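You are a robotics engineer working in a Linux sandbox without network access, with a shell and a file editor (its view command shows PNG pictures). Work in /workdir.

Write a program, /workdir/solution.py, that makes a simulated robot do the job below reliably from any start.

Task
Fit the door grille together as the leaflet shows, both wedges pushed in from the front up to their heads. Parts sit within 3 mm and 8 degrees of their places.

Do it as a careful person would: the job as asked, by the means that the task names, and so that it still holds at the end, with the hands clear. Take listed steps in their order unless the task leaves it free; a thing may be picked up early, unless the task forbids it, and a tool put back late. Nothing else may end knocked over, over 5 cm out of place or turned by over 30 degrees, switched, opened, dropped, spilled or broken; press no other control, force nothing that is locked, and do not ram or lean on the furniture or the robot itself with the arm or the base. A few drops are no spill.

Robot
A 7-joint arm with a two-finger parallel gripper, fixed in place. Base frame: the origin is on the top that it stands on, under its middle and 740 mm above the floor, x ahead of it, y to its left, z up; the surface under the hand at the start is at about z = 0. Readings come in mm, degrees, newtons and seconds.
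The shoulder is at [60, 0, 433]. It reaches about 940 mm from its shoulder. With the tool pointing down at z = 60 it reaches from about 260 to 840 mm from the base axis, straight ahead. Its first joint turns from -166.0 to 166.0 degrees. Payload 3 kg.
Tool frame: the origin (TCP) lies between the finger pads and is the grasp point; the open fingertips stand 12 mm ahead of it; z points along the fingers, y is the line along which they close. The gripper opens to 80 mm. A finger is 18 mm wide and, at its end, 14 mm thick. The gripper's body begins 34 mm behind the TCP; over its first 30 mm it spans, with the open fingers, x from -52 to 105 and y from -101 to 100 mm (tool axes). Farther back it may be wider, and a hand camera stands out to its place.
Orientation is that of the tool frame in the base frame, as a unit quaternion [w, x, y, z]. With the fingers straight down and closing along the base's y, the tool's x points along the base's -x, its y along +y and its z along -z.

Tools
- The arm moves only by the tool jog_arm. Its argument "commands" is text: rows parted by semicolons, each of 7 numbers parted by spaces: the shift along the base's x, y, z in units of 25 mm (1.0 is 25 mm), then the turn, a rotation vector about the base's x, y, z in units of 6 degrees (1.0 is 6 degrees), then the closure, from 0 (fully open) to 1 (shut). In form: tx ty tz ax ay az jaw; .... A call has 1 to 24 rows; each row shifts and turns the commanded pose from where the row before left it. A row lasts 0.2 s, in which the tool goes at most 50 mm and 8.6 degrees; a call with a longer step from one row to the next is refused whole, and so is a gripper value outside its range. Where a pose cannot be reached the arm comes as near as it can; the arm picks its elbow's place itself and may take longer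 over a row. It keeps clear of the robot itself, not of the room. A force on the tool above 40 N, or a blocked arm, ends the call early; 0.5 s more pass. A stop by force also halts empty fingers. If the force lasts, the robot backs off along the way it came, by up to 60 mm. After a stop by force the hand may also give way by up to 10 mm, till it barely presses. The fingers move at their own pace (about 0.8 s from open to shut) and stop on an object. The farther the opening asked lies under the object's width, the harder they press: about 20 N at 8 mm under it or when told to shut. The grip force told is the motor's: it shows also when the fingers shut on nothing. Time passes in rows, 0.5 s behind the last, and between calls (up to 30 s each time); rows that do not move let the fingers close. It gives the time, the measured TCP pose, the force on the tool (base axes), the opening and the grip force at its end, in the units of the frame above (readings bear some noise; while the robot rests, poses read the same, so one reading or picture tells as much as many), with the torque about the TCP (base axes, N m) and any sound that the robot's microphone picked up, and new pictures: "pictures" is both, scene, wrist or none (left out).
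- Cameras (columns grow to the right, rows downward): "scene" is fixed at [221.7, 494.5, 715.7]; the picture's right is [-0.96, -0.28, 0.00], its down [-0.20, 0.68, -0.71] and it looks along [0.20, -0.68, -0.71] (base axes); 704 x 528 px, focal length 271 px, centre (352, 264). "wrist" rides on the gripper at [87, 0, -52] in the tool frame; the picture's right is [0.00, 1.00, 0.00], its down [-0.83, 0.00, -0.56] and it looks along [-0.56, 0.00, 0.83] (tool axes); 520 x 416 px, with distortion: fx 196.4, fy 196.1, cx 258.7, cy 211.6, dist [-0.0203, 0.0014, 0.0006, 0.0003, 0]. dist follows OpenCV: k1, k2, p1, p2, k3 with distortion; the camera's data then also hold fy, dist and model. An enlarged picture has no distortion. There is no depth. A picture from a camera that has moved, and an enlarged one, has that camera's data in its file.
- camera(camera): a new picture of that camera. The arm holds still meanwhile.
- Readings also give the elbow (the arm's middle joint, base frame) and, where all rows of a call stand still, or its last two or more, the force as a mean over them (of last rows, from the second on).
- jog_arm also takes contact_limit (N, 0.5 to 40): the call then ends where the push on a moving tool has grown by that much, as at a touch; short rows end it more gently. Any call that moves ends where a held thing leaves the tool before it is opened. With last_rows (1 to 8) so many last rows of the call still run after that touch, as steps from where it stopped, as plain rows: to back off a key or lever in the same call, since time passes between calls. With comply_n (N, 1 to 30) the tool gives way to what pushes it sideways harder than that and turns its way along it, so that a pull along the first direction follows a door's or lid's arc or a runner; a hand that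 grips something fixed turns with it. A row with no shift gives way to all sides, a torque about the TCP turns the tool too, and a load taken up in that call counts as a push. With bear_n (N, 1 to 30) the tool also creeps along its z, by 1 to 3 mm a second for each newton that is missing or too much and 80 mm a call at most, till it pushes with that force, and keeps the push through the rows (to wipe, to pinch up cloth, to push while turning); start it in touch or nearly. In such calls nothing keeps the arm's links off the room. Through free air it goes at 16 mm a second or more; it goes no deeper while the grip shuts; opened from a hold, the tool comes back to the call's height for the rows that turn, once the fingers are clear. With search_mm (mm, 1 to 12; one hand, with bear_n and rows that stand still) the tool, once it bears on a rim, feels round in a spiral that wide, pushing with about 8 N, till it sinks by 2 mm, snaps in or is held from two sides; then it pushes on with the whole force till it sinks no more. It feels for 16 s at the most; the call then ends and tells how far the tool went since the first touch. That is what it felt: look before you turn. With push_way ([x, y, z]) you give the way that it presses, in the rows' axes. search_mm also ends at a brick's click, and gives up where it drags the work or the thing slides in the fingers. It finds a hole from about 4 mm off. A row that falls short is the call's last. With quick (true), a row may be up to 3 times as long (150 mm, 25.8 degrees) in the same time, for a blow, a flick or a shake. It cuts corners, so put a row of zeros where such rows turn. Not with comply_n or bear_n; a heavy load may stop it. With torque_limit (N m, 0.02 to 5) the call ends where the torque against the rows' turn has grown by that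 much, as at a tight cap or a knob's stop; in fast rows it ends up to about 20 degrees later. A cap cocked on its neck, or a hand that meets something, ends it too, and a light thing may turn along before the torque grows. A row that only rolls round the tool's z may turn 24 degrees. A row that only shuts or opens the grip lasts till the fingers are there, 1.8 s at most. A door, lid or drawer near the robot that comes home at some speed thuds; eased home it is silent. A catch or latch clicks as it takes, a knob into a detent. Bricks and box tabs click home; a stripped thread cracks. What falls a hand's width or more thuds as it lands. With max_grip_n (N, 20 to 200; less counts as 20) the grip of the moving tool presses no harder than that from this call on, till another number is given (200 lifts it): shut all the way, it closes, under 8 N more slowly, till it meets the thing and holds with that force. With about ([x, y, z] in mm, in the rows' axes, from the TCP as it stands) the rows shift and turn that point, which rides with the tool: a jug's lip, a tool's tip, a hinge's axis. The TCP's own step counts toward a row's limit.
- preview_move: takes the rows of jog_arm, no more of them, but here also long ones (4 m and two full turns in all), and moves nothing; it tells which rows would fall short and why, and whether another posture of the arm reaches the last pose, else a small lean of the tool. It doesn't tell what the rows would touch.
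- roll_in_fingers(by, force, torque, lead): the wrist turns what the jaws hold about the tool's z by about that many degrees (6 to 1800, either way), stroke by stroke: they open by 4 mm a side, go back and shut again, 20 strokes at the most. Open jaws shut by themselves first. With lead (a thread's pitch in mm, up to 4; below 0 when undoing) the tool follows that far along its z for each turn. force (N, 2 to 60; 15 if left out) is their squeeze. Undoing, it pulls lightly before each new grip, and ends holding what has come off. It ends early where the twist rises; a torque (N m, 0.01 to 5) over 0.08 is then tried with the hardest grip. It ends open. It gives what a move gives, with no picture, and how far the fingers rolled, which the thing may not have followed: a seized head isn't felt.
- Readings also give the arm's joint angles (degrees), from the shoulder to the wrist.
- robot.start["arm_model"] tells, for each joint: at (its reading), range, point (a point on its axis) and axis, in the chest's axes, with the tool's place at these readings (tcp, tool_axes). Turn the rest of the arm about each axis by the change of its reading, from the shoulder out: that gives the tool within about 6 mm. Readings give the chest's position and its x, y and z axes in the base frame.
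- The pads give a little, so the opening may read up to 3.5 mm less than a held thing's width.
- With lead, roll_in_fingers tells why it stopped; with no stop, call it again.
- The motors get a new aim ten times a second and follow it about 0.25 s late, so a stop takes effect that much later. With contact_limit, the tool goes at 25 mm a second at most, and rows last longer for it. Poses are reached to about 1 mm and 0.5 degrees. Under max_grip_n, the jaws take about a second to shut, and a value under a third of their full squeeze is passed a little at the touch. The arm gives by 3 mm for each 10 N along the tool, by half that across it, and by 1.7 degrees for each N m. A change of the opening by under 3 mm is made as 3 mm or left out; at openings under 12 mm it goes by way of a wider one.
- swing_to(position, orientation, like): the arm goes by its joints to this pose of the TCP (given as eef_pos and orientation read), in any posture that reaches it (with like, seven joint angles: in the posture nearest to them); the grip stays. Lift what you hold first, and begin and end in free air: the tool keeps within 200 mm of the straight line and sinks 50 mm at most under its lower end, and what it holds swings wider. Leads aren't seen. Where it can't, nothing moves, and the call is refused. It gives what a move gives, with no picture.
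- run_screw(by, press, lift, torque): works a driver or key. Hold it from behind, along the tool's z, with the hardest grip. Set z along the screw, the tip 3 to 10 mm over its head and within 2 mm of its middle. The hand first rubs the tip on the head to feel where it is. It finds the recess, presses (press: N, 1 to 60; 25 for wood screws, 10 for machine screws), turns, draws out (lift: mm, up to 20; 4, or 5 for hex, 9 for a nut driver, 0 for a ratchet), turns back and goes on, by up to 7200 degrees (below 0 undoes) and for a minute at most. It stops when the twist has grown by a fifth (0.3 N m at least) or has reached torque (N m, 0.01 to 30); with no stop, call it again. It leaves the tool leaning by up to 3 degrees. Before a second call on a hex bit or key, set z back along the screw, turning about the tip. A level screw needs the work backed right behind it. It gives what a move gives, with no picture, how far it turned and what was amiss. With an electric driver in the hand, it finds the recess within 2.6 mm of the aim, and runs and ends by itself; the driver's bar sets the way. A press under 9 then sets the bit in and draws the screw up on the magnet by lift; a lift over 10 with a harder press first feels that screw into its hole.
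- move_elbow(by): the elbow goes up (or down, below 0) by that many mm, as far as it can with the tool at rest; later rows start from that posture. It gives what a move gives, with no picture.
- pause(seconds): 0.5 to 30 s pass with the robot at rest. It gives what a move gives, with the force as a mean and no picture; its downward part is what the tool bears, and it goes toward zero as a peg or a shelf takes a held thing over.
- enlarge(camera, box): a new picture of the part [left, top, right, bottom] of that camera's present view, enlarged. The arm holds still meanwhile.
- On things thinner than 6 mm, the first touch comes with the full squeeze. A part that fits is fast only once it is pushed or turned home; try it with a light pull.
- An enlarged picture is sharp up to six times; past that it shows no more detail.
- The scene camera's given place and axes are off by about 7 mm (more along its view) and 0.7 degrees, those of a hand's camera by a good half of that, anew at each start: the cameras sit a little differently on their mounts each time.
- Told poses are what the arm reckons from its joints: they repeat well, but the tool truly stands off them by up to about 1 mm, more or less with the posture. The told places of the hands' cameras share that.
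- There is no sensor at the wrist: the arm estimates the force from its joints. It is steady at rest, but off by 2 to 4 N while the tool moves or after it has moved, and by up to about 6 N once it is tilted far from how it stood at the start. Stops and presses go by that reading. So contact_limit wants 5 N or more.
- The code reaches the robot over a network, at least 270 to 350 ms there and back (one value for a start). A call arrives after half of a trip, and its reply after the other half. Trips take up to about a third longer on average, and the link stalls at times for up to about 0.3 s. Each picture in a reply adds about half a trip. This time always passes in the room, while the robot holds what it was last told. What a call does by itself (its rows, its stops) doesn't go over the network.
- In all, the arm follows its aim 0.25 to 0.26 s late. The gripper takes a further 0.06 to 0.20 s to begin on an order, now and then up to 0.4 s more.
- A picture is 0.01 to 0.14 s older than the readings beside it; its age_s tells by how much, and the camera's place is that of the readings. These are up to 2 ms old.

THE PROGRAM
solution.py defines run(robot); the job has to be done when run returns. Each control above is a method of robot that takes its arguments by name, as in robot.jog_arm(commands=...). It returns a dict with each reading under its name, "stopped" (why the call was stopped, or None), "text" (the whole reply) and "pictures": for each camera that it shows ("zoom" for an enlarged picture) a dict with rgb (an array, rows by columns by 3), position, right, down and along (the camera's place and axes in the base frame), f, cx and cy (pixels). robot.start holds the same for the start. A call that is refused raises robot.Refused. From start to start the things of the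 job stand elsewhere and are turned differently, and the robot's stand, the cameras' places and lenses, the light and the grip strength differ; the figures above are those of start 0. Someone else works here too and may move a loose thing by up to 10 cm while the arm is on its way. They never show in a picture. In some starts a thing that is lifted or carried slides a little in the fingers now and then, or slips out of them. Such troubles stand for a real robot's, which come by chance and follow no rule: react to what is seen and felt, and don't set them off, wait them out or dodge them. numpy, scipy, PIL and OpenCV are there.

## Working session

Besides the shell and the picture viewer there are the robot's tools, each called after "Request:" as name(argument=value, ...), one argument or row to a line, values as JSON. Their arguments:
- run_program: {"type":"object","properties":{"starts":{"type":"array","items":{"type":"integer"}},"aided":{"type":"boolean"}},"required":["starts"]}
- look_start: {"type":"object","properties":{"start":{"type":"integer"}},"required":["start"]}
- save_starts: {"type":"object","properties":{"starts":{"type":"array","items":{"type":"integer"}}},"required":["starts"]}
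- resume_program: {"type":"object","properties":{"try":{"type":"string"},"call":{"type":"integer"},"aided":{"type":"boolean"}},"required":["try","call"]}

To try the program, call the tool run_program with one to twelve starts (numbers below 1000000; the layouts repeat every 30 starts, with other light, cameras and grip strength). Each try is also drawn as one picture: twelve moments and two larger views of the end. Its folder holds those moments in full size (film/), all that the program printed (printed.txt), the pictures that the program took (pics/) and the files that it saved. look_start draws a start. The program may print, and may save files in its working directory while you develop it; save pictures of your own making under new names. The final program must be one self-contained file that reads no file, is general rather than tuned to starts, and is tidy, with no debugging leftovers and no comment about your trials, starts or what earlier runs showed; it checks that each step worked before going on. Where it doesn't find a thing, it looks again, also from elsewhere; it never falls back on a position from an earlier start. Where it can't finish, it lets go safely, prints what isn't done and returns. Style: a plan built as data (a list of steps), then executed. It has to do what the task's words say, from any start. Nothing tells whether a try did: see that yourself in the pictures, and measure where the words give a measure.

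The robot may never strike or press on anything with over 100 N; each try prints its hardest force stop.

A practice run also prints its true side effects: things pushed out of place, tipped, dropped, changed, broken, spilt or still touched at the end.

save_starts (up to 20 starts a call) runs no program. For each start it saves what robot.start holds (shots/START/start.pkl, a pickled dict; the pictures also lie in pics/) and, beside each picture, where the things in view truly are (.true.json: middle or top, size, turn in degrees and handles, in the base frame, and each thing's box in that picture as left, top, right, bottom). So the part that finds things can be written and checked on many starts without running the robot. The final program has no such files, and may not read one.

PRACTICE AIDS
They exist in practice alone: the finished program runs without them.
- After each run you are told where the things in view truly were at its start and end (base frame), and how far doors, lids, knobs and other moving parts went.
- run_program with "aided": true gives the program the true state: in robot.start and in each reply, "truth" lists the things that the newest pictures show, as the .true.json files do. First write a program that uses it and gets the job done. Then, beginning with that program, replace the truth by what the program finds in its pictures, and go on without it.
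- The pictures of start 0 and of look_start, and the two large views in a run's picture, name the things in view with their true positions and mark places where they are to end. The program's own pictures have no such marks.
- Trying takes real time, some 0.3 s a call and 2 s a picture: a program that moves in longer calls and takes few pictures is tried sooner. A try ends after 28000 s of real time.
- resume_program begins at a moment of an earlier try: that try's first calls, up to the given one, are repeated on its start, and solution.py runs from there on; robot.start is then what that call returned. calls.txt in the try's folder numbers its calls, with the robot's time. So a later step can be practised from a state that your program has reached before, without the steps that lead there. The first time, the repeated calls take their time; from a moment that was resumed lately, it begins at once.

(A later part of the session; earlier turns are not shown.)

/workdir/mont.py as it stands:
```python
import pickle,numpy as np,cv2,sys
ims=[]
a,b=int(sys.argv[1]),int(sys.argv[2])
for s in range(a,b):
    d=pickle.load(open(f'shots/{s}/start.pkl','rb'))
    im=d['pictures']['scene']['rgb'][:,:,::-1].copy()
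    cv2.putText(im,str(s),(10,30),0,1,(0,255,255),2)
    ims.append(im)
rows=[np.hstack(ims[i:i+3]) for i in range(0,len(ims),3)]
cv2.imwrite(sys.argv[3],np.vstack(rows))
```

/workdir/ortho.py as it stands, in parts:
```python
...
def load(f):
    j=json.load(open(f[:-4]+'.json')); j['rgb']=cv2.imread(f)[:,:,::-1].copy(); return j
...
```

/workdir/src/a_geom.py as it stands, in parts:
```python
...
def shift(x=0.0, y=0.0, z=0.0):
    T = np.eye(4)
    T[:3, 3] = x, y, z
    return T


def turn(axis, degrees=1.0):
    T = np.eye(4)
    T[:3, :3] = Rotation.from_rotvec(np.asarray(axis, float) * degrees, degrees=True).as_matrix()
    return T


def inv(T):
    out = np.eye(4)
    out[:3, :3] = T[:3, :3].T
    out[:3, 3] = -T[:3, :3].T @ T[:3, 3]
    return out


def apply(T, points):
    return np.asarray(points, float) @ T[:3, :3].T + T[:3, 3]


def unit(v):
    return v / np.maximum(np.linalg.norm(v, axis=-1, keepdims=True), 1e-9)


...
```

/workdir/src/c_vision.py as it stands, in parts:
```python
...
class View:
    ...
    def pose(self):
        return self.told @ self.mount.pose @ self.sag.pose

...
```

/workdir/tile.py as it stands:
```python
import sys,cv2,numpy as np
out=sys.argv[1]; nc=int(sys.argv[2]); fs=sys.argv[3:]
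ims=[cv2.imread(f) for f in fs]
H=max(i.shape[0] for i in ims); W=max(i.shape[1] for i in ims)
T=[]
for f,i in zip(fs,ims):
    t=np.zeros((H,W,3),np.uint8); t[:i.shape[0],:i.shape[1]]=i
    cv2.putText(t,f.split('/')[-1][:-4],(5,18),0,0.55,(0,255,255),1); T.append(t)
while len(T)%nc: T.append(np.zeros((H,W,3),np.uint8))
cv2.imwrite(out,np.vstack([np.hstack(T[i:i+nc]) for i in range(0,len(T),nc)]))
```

```bash
cd /workdir; python mont.py 0 9 pics/m0.png; python mont.py 9 18 pics/m1.png; cat solution.py | tail -40; cat d1.py
```

```text
def zoom(a,pt,size,cam='wrist'):
    pt=np.array(pt,float)
    if cam=='wrist':
        R=qR(a.last['orientation']); c=np.array(a.last['eef_pos'])+R@CAMP; q=CAMR@R.T@(pt-c); f,cx,cy,W,H=196.4,258.7,211.6,520,416
    else:
        P=a.r.start['pictures']['scene']; q=np.array([P['right'],P['down'],P['along']])@(pt-P['position']); f,cx,cy,W,H=P['f'],P['cx'],P['cy'],704,528
    u,v=f*q[0]/q[2]+cx,f*q[1]/q[2]+cy; h=f*size/q[2]/2
    hv=h*H/W
    box=[max(0,u-h),max(0,v-hv),min(W,u+h),min(H,v+hv)]
    return a.r.enlarge(camera=cam,box=[int(round(b)) for b in box])
def aim(pt,dist,az,tilt=0):
    R=rz(az)@ry(-tilt)@DOWN
    al=R@CAMR[2]
    return np.array(pt,float)-al*dist-R@CAMP,R
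def run(robot):
    a=A(robot)
    def sw(p,R):
        a.last=robot.swing_to(position=list(p),orientation=Rq(R),like=[10,0,0,140,0,45,10]); a.p=np.array(p,float); a.R=R
    def rest(): a.last=robot.pause(seconds=0.5); print('rest',a.last['eef_pos'],a.last['ft_force'],a.last['moment'],a.last['grip_width'],a.last['grip_force'])
    def take(p,up,open_=0.6):
        p=np.array(p,float)+[0.7,0.3,-0.8]
        a.go(p+[0,0,60],jaw=open_,pictures='none'); a.go(p,step=15,pictures='none'); rest(); a.go(p,jaw=1,pictures='none'); rest()
        a.go(p+[0,0,30],step=10,pictures='none'); rest(); a.go([p[0],p[1],up],pictures='none'); rest()
        return p
    def back(p,up):
        sw([p[0],p[1],up],DOWN); a.go(p+[0,0,30],pictures='none'); rest(); a.go(p,step=5,pictures='none',contact_limit=8); rest(); a.p=np.array(a.last['eef_pos']); a.go(a.p,jaw=0.6,pictures='none'); a.go([p[0],p[1],up],pictures='none')
    def show(off,size):
        for R in (rx(40)@DOWN, rx(75)@DOWN):
            c=np.array([330,300,450.]); p=c-R@[0,0,off]
            try: sw(p,R); rest(); zoom(a,c,size,'scene')
            except robot.Refused as e: print('refused',e)
    sw([760,10,260],DOWN)
    pass
    sw([710,110,260],DOWN)
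    p=take([710,110,48],200); robot.camera(camera='wrist'); zoom(a,[710,110,180],70)
    a.go([700,150,400],pictures='none'); show(25,80); back(p,260)
    sw([470,207,260],DOWN)
    p=take([470,207,22],260,0.4); robot.camera(camera='wrist'); a.go([470,207,400],pictures='none'); show(0,260); back(p,260)
    sw([476,-41,300],rz(90)@DOWN)
    p=take([476,-41,18],300,0.5); robot.camera(camera='wrist'); zoom(a,[476,-41,300],70); show(5,80)
from dims import *
M=Mount((4,4,4,.5,.5,.5))
vs=getviews('runs/004_start0/pics/0[0-9][1-9]*.png',M)+getviews('runs/004_start0/pics/0[1-9]0*.png',M)+getviews('runs/005_start0/pics/0[0-9][1-9]*.png',M)+getviews('runs/005_start0/pics/0[1-9]0*.png',M)
T=lambda n,f,d,x,y,z,a,sl:(Thing(n,f(d),shift(x,y,z)@turn(Z,a),sl),f,d)
items=[T('frame',frame,FR,470,42,0,180,(5,5,0,0,0,.01)),T('sl',slotted,SL,449,153,12,179,(.3,.3,0,0,0,1)),T('cap',cap,CP,470,207,12,180,(.1,.1,0,0,0,.3)),
T('rack',rack,RK,760,10,0,180,(0,)*6),T('tray',rack,TR,750,140,0,180,(0,)*6),T('bd',beaded,BD,705,10,8,0,(.1,.1,0.1,.2,.2,0)),T('tw',twisted,TW,760,10,8,0,(.1,.1,0.1,.2,.2,0)),T('tw',twisted,TW,815,10,8,0,(.1,.1,0.1,.2,.2,0)),
T('wg',wedge,WG,301,255,0,179,(.3,.3,0,0,0,1)),T('wg',wedge,WG,190,153,0,-168,(.3,.3,0,0,0,1)),T('bud',bud,BU,239,275,0,0,(.3,.3,0,0,0,0)),T('ball',ball,BA,476,-41,0,0,(.3,.3,0,0,0,0)),T('ball',ball,BA,270,67,0,0,(.3,.3,0,0,0,0))]+[T('rg',ring,RG,x,y,7,0,(.1,.1,0.1,.2,.2,.2)) for x in (710,790) for y in (110,170)]
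things=[i[0] for i in items]
t=time.time()
fit([things[i] for i in (1,2,5,6,7,8,10,11,13,14,15,16)],[v for v in vs if 'wrist' in v.name],others=[things[0]],mounts=[M],reaches=(8,6,5,4,3,2,2,1.5)); print(twist(M.pose),time.time()-t)
fit([things[0]],[v for v in vs if 'wrist' in v.name],reaches=(8,6,5,4,3)); print(twist(things[0].pose))
for v in vs: v.sag.slack=(.03,.03,.03,.01,.01,.01)
dimfit(items,vs,[M],(6,5,4,3,2,2,1.5,1.5),dslack=2)
for v in vs: v.sag.slack=(.1,.1,.1,.01,.01,.01)
dimfit(items,vs,[M]+[v.sag for v in vs],(1.5,1,1,.7,.7,.5),dslack=1)
print(twist(M.pose),time.time()-t)
for t_,f,d in items: print(t_.name,twist(t_.pose),pd(d))
print(np.array([twist(v.sag.pose)[:3] for v in vs]).std(0))
pickle.dump((M.pose,[(t.name,t.pose,d) for t,f,d in items],{v.name:v.sag.pose for v in vs}),open('cal0.pkl','wb'))
z=[v for v in vs if 'zoom' in v.name]
sel=['004/017','004/018','004/021','004/028','004/029','004/031','004/037','004/038','004/043','005/014','005/019','005/025','005/036','005/047','005/048','005/054']
tile([label(overlay(v,things),v.name) for s in sel for v in z if v.name.startswith(s)],4)
```

```bash
cd /workdir; ls pics; python tile.py pics/t.png 2 runs/002_start0/pics/00[1-4]_zoom.png
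```

```text
m0.png
m1.png
m2.png
t.png
t2.png
```

View /workdir/pics/t.png

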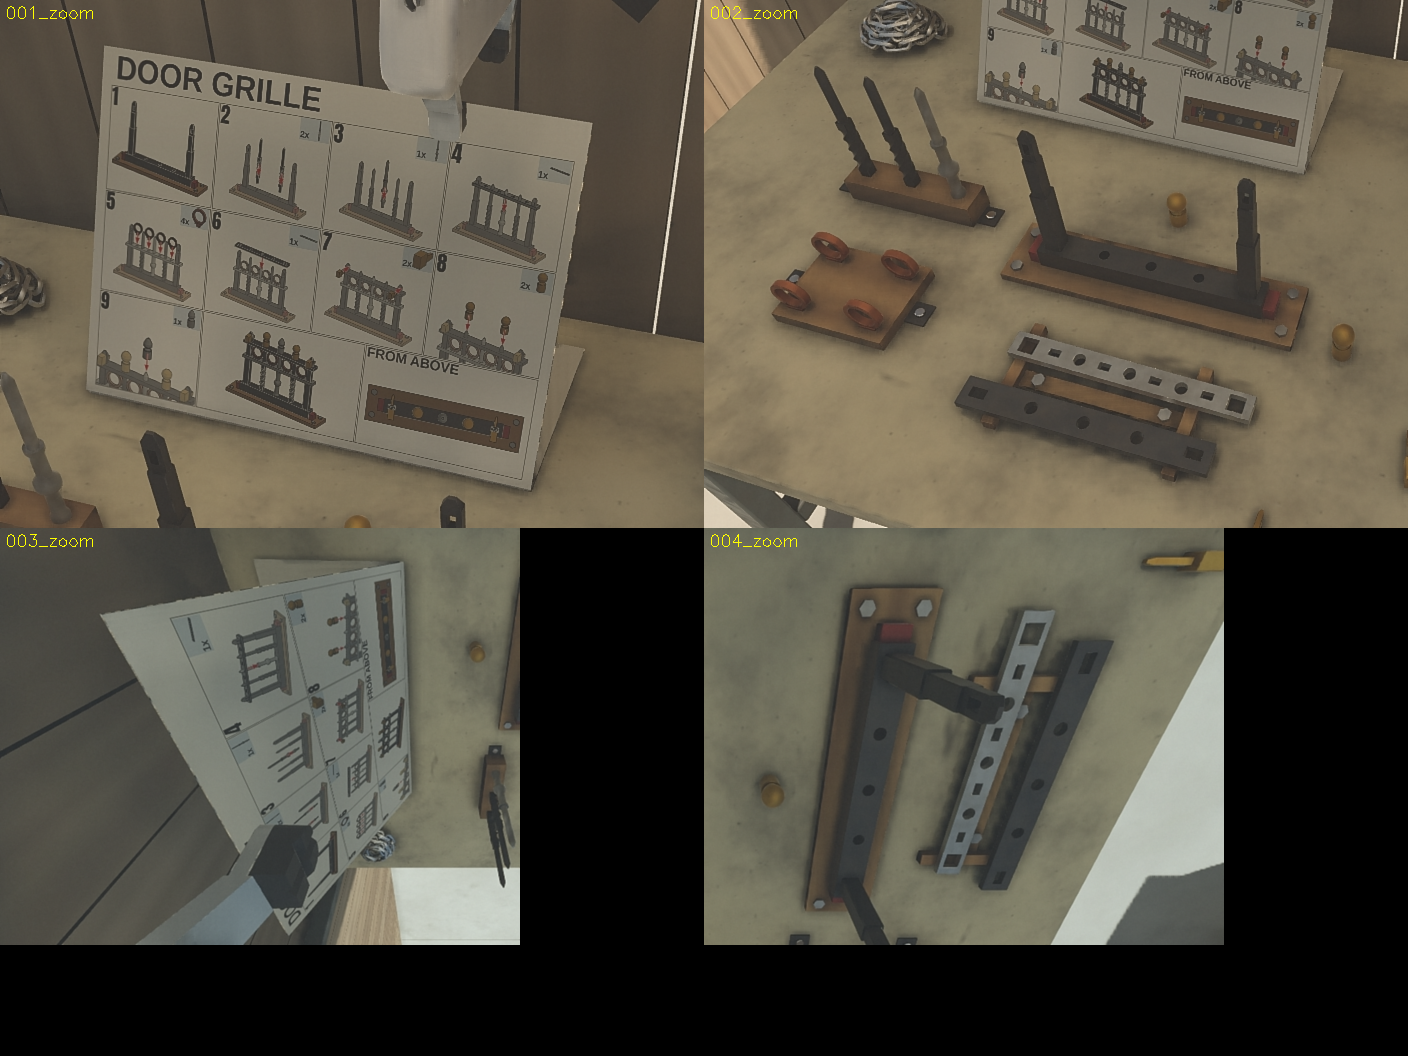

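View /workdir/pics/m0.png

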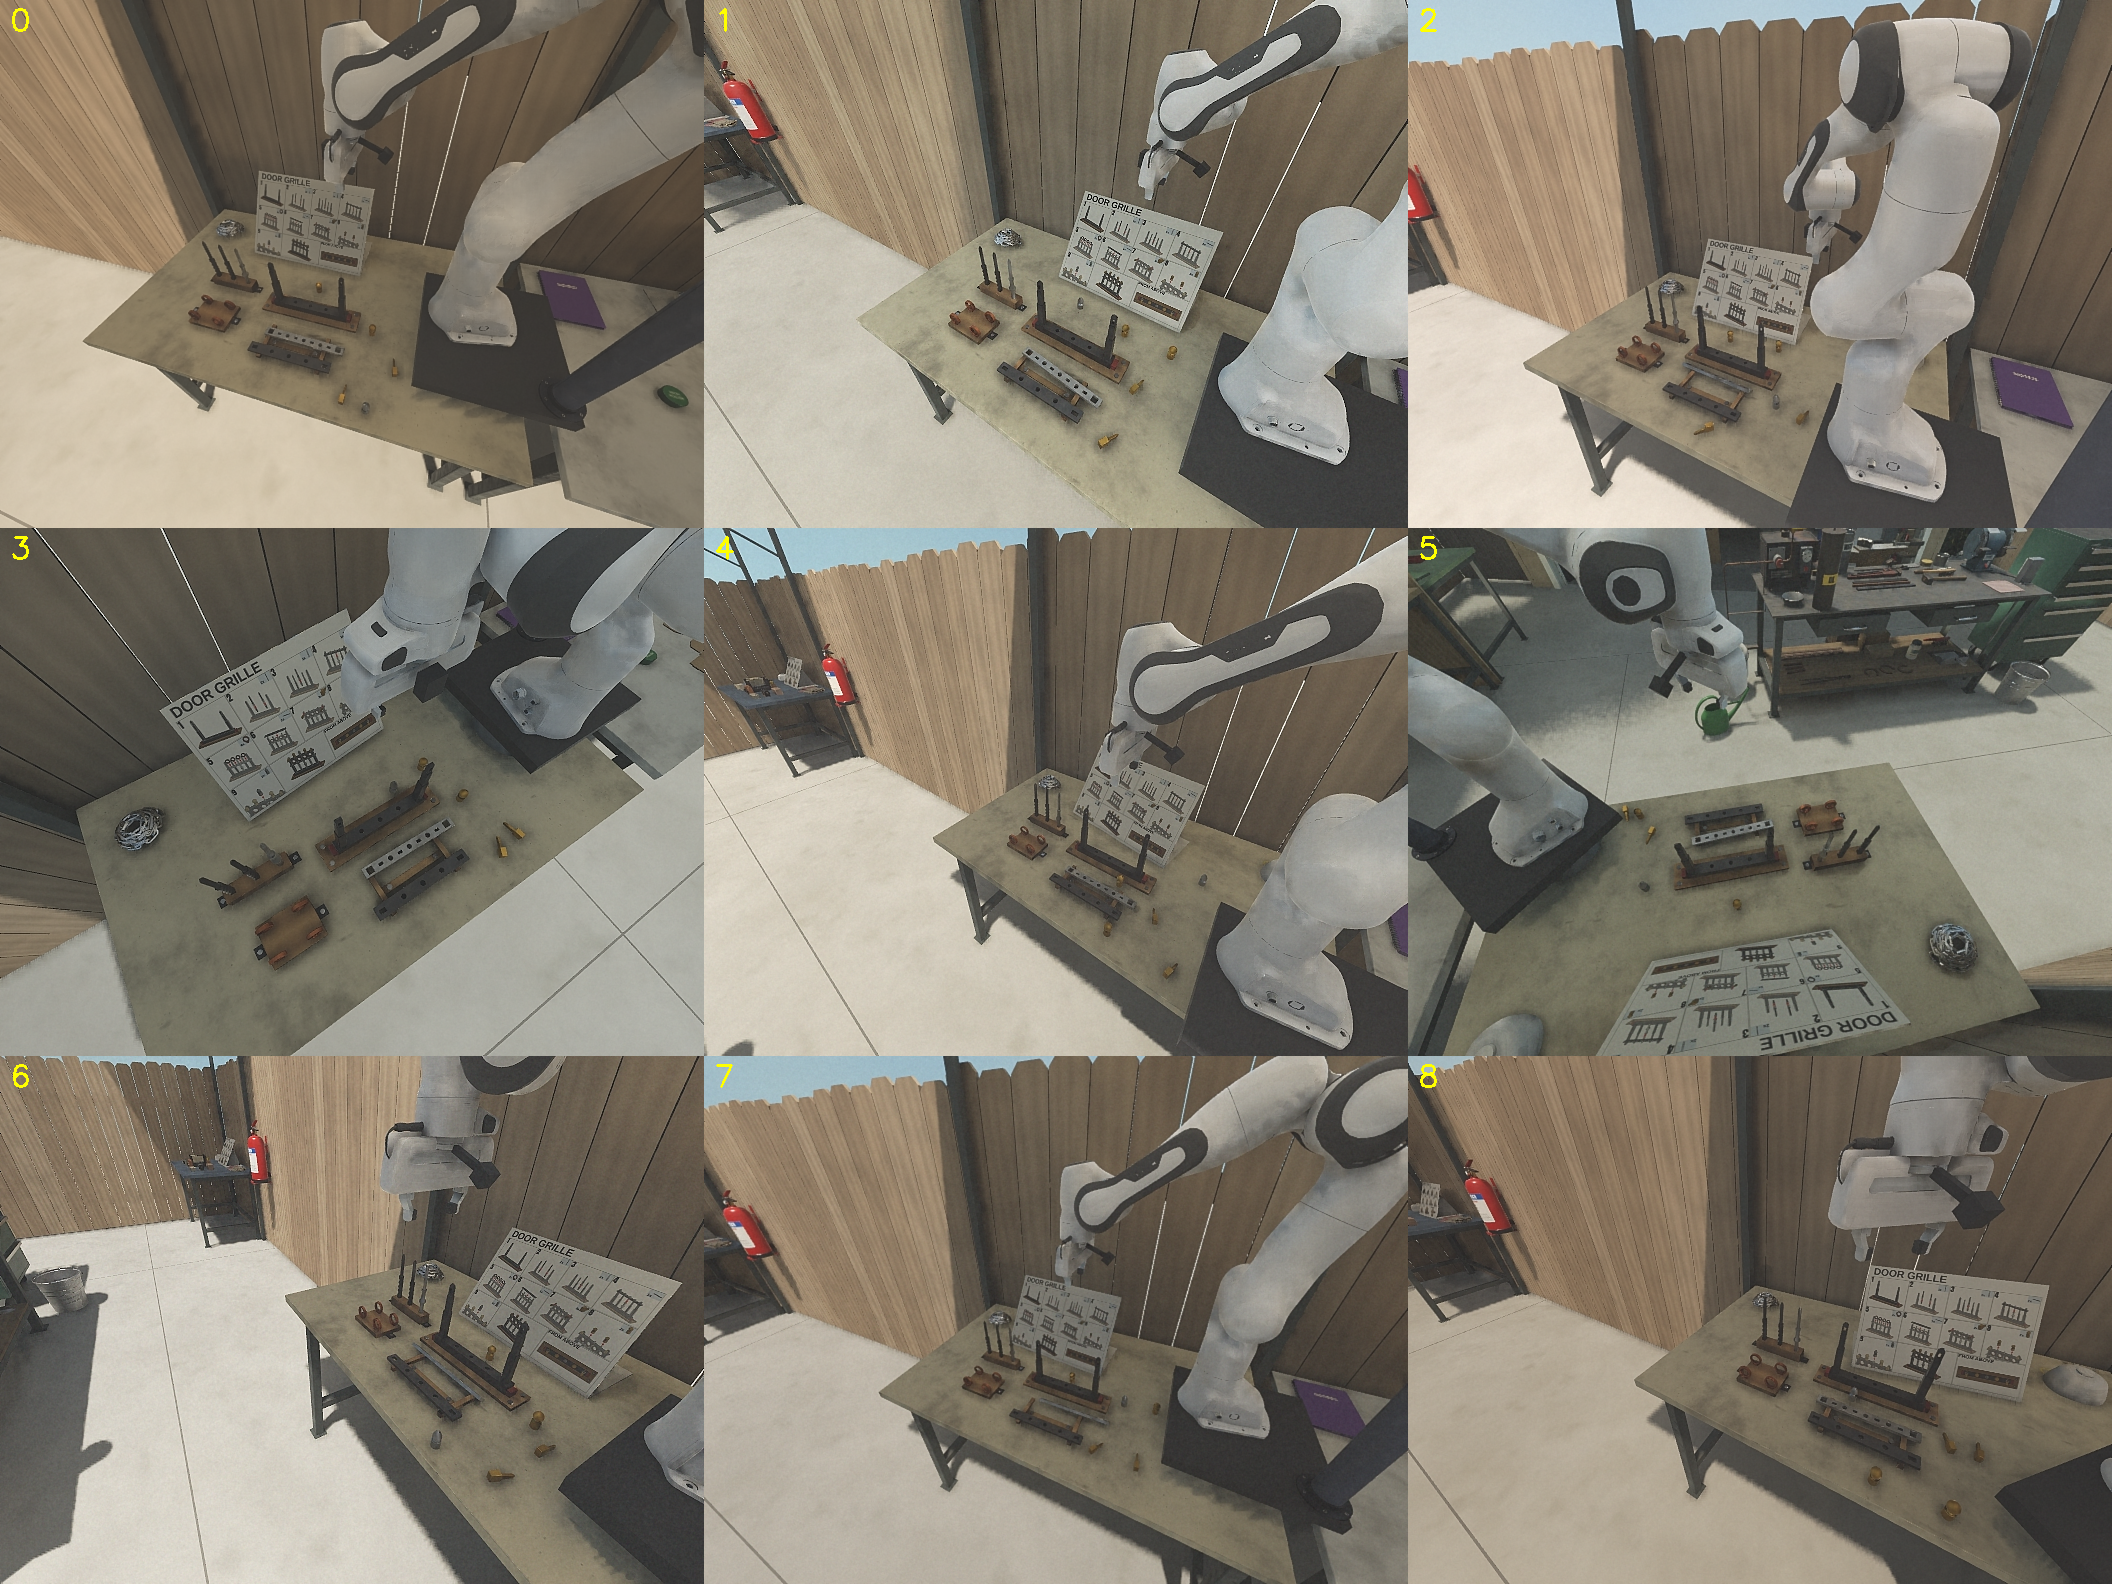

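```bash
cd /workdir; cat > src/d_kin.py <<'EOF'


# ---------------------------------------------------------------------------
# The arm's joints
# ---------------------------------------------------------------------------

DOWN = np.diag([-1.0, 1.0, -1.0, 1.0])      # fingers straight down, camera towards the base's -x


class Chain:
    """Forward and inverse kinematics, with the elbow kept up in the plane of the arm."""

    def __init__(self, start):
        model = start["arm_model"]
        chest = shift(*start["chest position"])
        chest[:3, :3] = np.transpose(start["chest axes"])
        tool = shift(*model["tcp"])
        tool[:3, :3] = Rotation.from_matrix(np.transpose(model["tool_axes"])).as_matrix()
        self.tool = chest @ tool
        self.at = np.array(model["at"], float)
        self.points = apply(chest, model["point"])
        self.axes = unit(np.array(model["axis"], float) @ chest[:3, :3].T)
        self.cross = np.array([np.cross(np.eye(3), axis) for axis in self.axes])
        self.low, self.high = np.transpose(model["range"]) + [[8, 5, 8, 34, 8, 8, 10], [-8, -5, -8, -3, -8, -8, -10]]

    def forward(self, joints):
        """The tool's pose, and a point on each joint's axis with its direction."""
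        change = np.radians(joints - self.at)[:, None, None]
        turns = np.eye(3) + np.sin(change) * self.cross + (1 - np.cos(change)) * (self.cross @ self.cross)
        T, step, points, axes = np.eye(4), np.eye(4), np.empty((7, 3)), np.empty((7, 3))
        for i, (R, point, axis) in enumerate(zip(turns, self.points, self.axes)):
            points[i], axes[i] = T[:3, :3] @ point + T[:3, 3], T[:3, :3] @ axis
            step[:3, :3], step[:3, 3] = R, point - R @ point
            T = T @ step
        return T @ self.tool, points, axes

    def solve(self, pose, near=None):
        """Joint angles that reach a pose, or None. With near, the solution next to that posture."""
        if near is None:
            wrist = apply(pose, [0, 0, -200]) - self.points[0]
            joints = np.array([math.degrees(math.atan2(wrist[1], wrist[0])), 15, 0, 120, 0, 45, 0])
            left = inv(self.forward(joints)[0]) @ pose
            joints[6] = math.degrees(math.atan2(left[1, 0] - left[0, 1], left[0, 0] + left[1, 1]))
        else:
            joints = np.array(near, float)
            joints[0], joints[2] = joints[0] + joints[2] * math.cos(math.radians(joints[1])), 0
        free = [0, 1, 3, 4, 5, 6]
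        for _ in range(25):
            tool, points, axes = self.forward(joints)
            miss = np.r_[(pose - tool)[:3, 3] / 300, Rotation.from_matrix((pose @ tool.T)[:3, :3]
                         - np.outer(pose[:3, 3], tool[:3, 3])).as_rotvec()]
            if np.abs(miss).max() < 2e-4:
                if near is None:
                    joints[6] = (joints[6] - self.low[6] + 20) % 360 + self.low[6] - 20
                return joints if ((joints >= self.low) & (joints <= self.high)).all() else None
            J = np.c_[np.cross(axes, tool[:3, 3] - points) / 300, axes][free]
            step = np.degrees(np.linalg.solve(J @ J.T + 1e-4 * np.eye(6), J @ miss))
            joints[free] += step * min(1, 30 / np.abs(step).max())
        return None
EOF
cat > exp1.py <<'EOF'

def quat(T): return [float(v) for v in np.roll(Rotation.from_matrix(T[:3,:3]).as_quat(),1)]
def pose_of(r):
    T=shift(*r['eef_pos']); T[:3,:3]=Rotation.from_quat(np.roll(r['orientation'],-1)).as_matrix(); return T
def run(robot):
    import time
    np.set_printoptions(precision=2,suppress=True,linewidth=200)
    ch=Chain(robot.start); S={'aim':pose_of(robot.start),'t':0}
    def rep(tag,r):
        m=pose_of(r); e=m[:3,3]-S['aim'][:3,3]; er=Rotation.from_matrix(m[:3,:3]@S['aim'][:3,:3].T).as_rotvec(degrees=True)
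        print(tag,'dt %.2f'%(r['time_s']-S['t']),'err',e,er,'q',r['joint angles'],'F',r['ft_force'],r['stopped'],'fk',ch.forward(np.array(r['joint angles']))[0][:3,3]-m[:3,3]); S['t']=r['time_s']; S['q']=np.array(r['joint angles'])
    def sw(T,tag='swing'):
        q=ch.solve(T); 
        if q is None: print('no ik'); return
        try: r=robot.swing_to(position=[float(v) for v in T[:3,3]],orientation=quat(T),like=[float(v) for v in q])
        except robot.Refused as e: print('refused',e); return
        S['aim']=T; print('ik',q); rep(tag,r)
    def jog(path,tag='jog',rest=0,**kw):
        rows=[]
        for T in path:
            d=(T-S['aim'])[:3,3]/25; w=Rotation.from_matrix(T[:3,:3]@S['aim'][:3,:3].T).as_rotvec(degrees=True)/6
            rows.append(' '.join('%.5f'%v for v in (*d,*w,0))); S['aim']=T
        rows+=['0 0 0 0 0 0 0']*rest
        for i in range(0,len(rows),24): r=robot.jog_arm(commands=';'.join(rows[i:i+24]),pictures='none',**kw)
        rep(tag,r)
    def line(d,n,**kw): A=S['aim']; jog([shift(*(np.array(d)*k/n))@A for k in range(1,n+1)],'line %s'%(d,),**kw)
    def arc(T,rest=0):
        q0=ch.solve(S['aim']); q1=ch.solve(T); n=int(np.abs(q1-q0).max()/4)+2
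        jog([ch.forward(q0+(q1-q0)*k/n)[0] for k in range(1,n)]+[T],'arc',rest=rest); print('  ik',q1)
    P=lambda x,y,z,yaw=0,tilt=0: shift(x,y,z)@turn(Z,yaw)@turn(Y,tilt)@DOWN
    a=math.degrees(math.atan2(S['aim'][1,3],S['aim'][0,3])); B=turn(Z,a)
    sw(B@P(470,0,430)); 
    for d in ((0,.3,0),(0,.5,0),(0,-1,0),(.5,0,0),(-.4,.4,0)): sw(shift(*d)@S['aim'],'tiny')
    line((0,0,-40),4); line((0,0,-20),10); line((0,0,-20),10,contact_limit=8); line((0,0,0),3)
    line((0,1,-10),5); line((0,-.5,-10),5); line((0,0,100),4)
    sw(B@P(700,80,400,60,-15)); line((0,0,-60),4,rest=3); line((0,0,60),4)
    sw(B@P(350,-80,420,120,30)); sw(B@P(450,0,430,-80,0)); 
    arc(B@P(700,80,400,60,-15),3); arc(B@P(350,-80,420,120,30),3); arc(B@P(450,0,430,-80,0),3); arc(B@P(470,0,430),3)
    line((0,0,-60),4); line((0,0,0),3); sw(S['aim'])
EOF
cat src/a_geom.py src/d_kin.py exp1.py > solution.py
python - <<'EOF'
import pickle,time
exec(open('/workdir/solution.py').read())
s=pickle.load(open('/workdir/shots/0/start.pkl','rb')); ch=Chain(s)
P=lambda x,y,z,yaw=0,tilt=0: shift(x,y,z)@turn(Z,yaw)@turn(Y,tilt)@DOWN
t=time.time()
for p in (P(470,0,430),P(700,80,400,60,-15),P(350,-80,420,120,30),P(450,0,430,-80,0),P(185,0,15,0,45),P(450,0,200,180,0),P(450,0,200,90,60)): print(ch.solve(p))
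print(time.time()-t)
EOF
```

```text
[ 2.08739372e-02 -2.38846034e+01  0.00000000e+00  1.43574295e+02
 -6.16273429e-03  6.03071810e+01  1.88230468e-02]
[  4.55845777  14.08112331   0.         107.28145554  15.89797159
  51.09029676 -64.65730701]
None
[ 2.93742226e-02 -2.76792155e+01  0.00000000e+00  1.46730221e+02
 -6.65981452e-03  6.09456854e+01  8.00276950e+01]
[ 6.06406758e-02  4.23831352e+01  0.00000000e+00  1.59240086e+02
  1.00298481e-01  2.33736483e+01 -5.58991249e-02]
[ 1.52112032e-02  3.26565729e+00  0.00000000e+00  1.57954464e+02
 -5.33698678e-03  1.87767507e+01 -1.79986960e+02]
[ 20.98255356  18.11745468   0.         141.90813248 -60.255303
  68.65186433 -20.01795095]
0.012140512466430664
```

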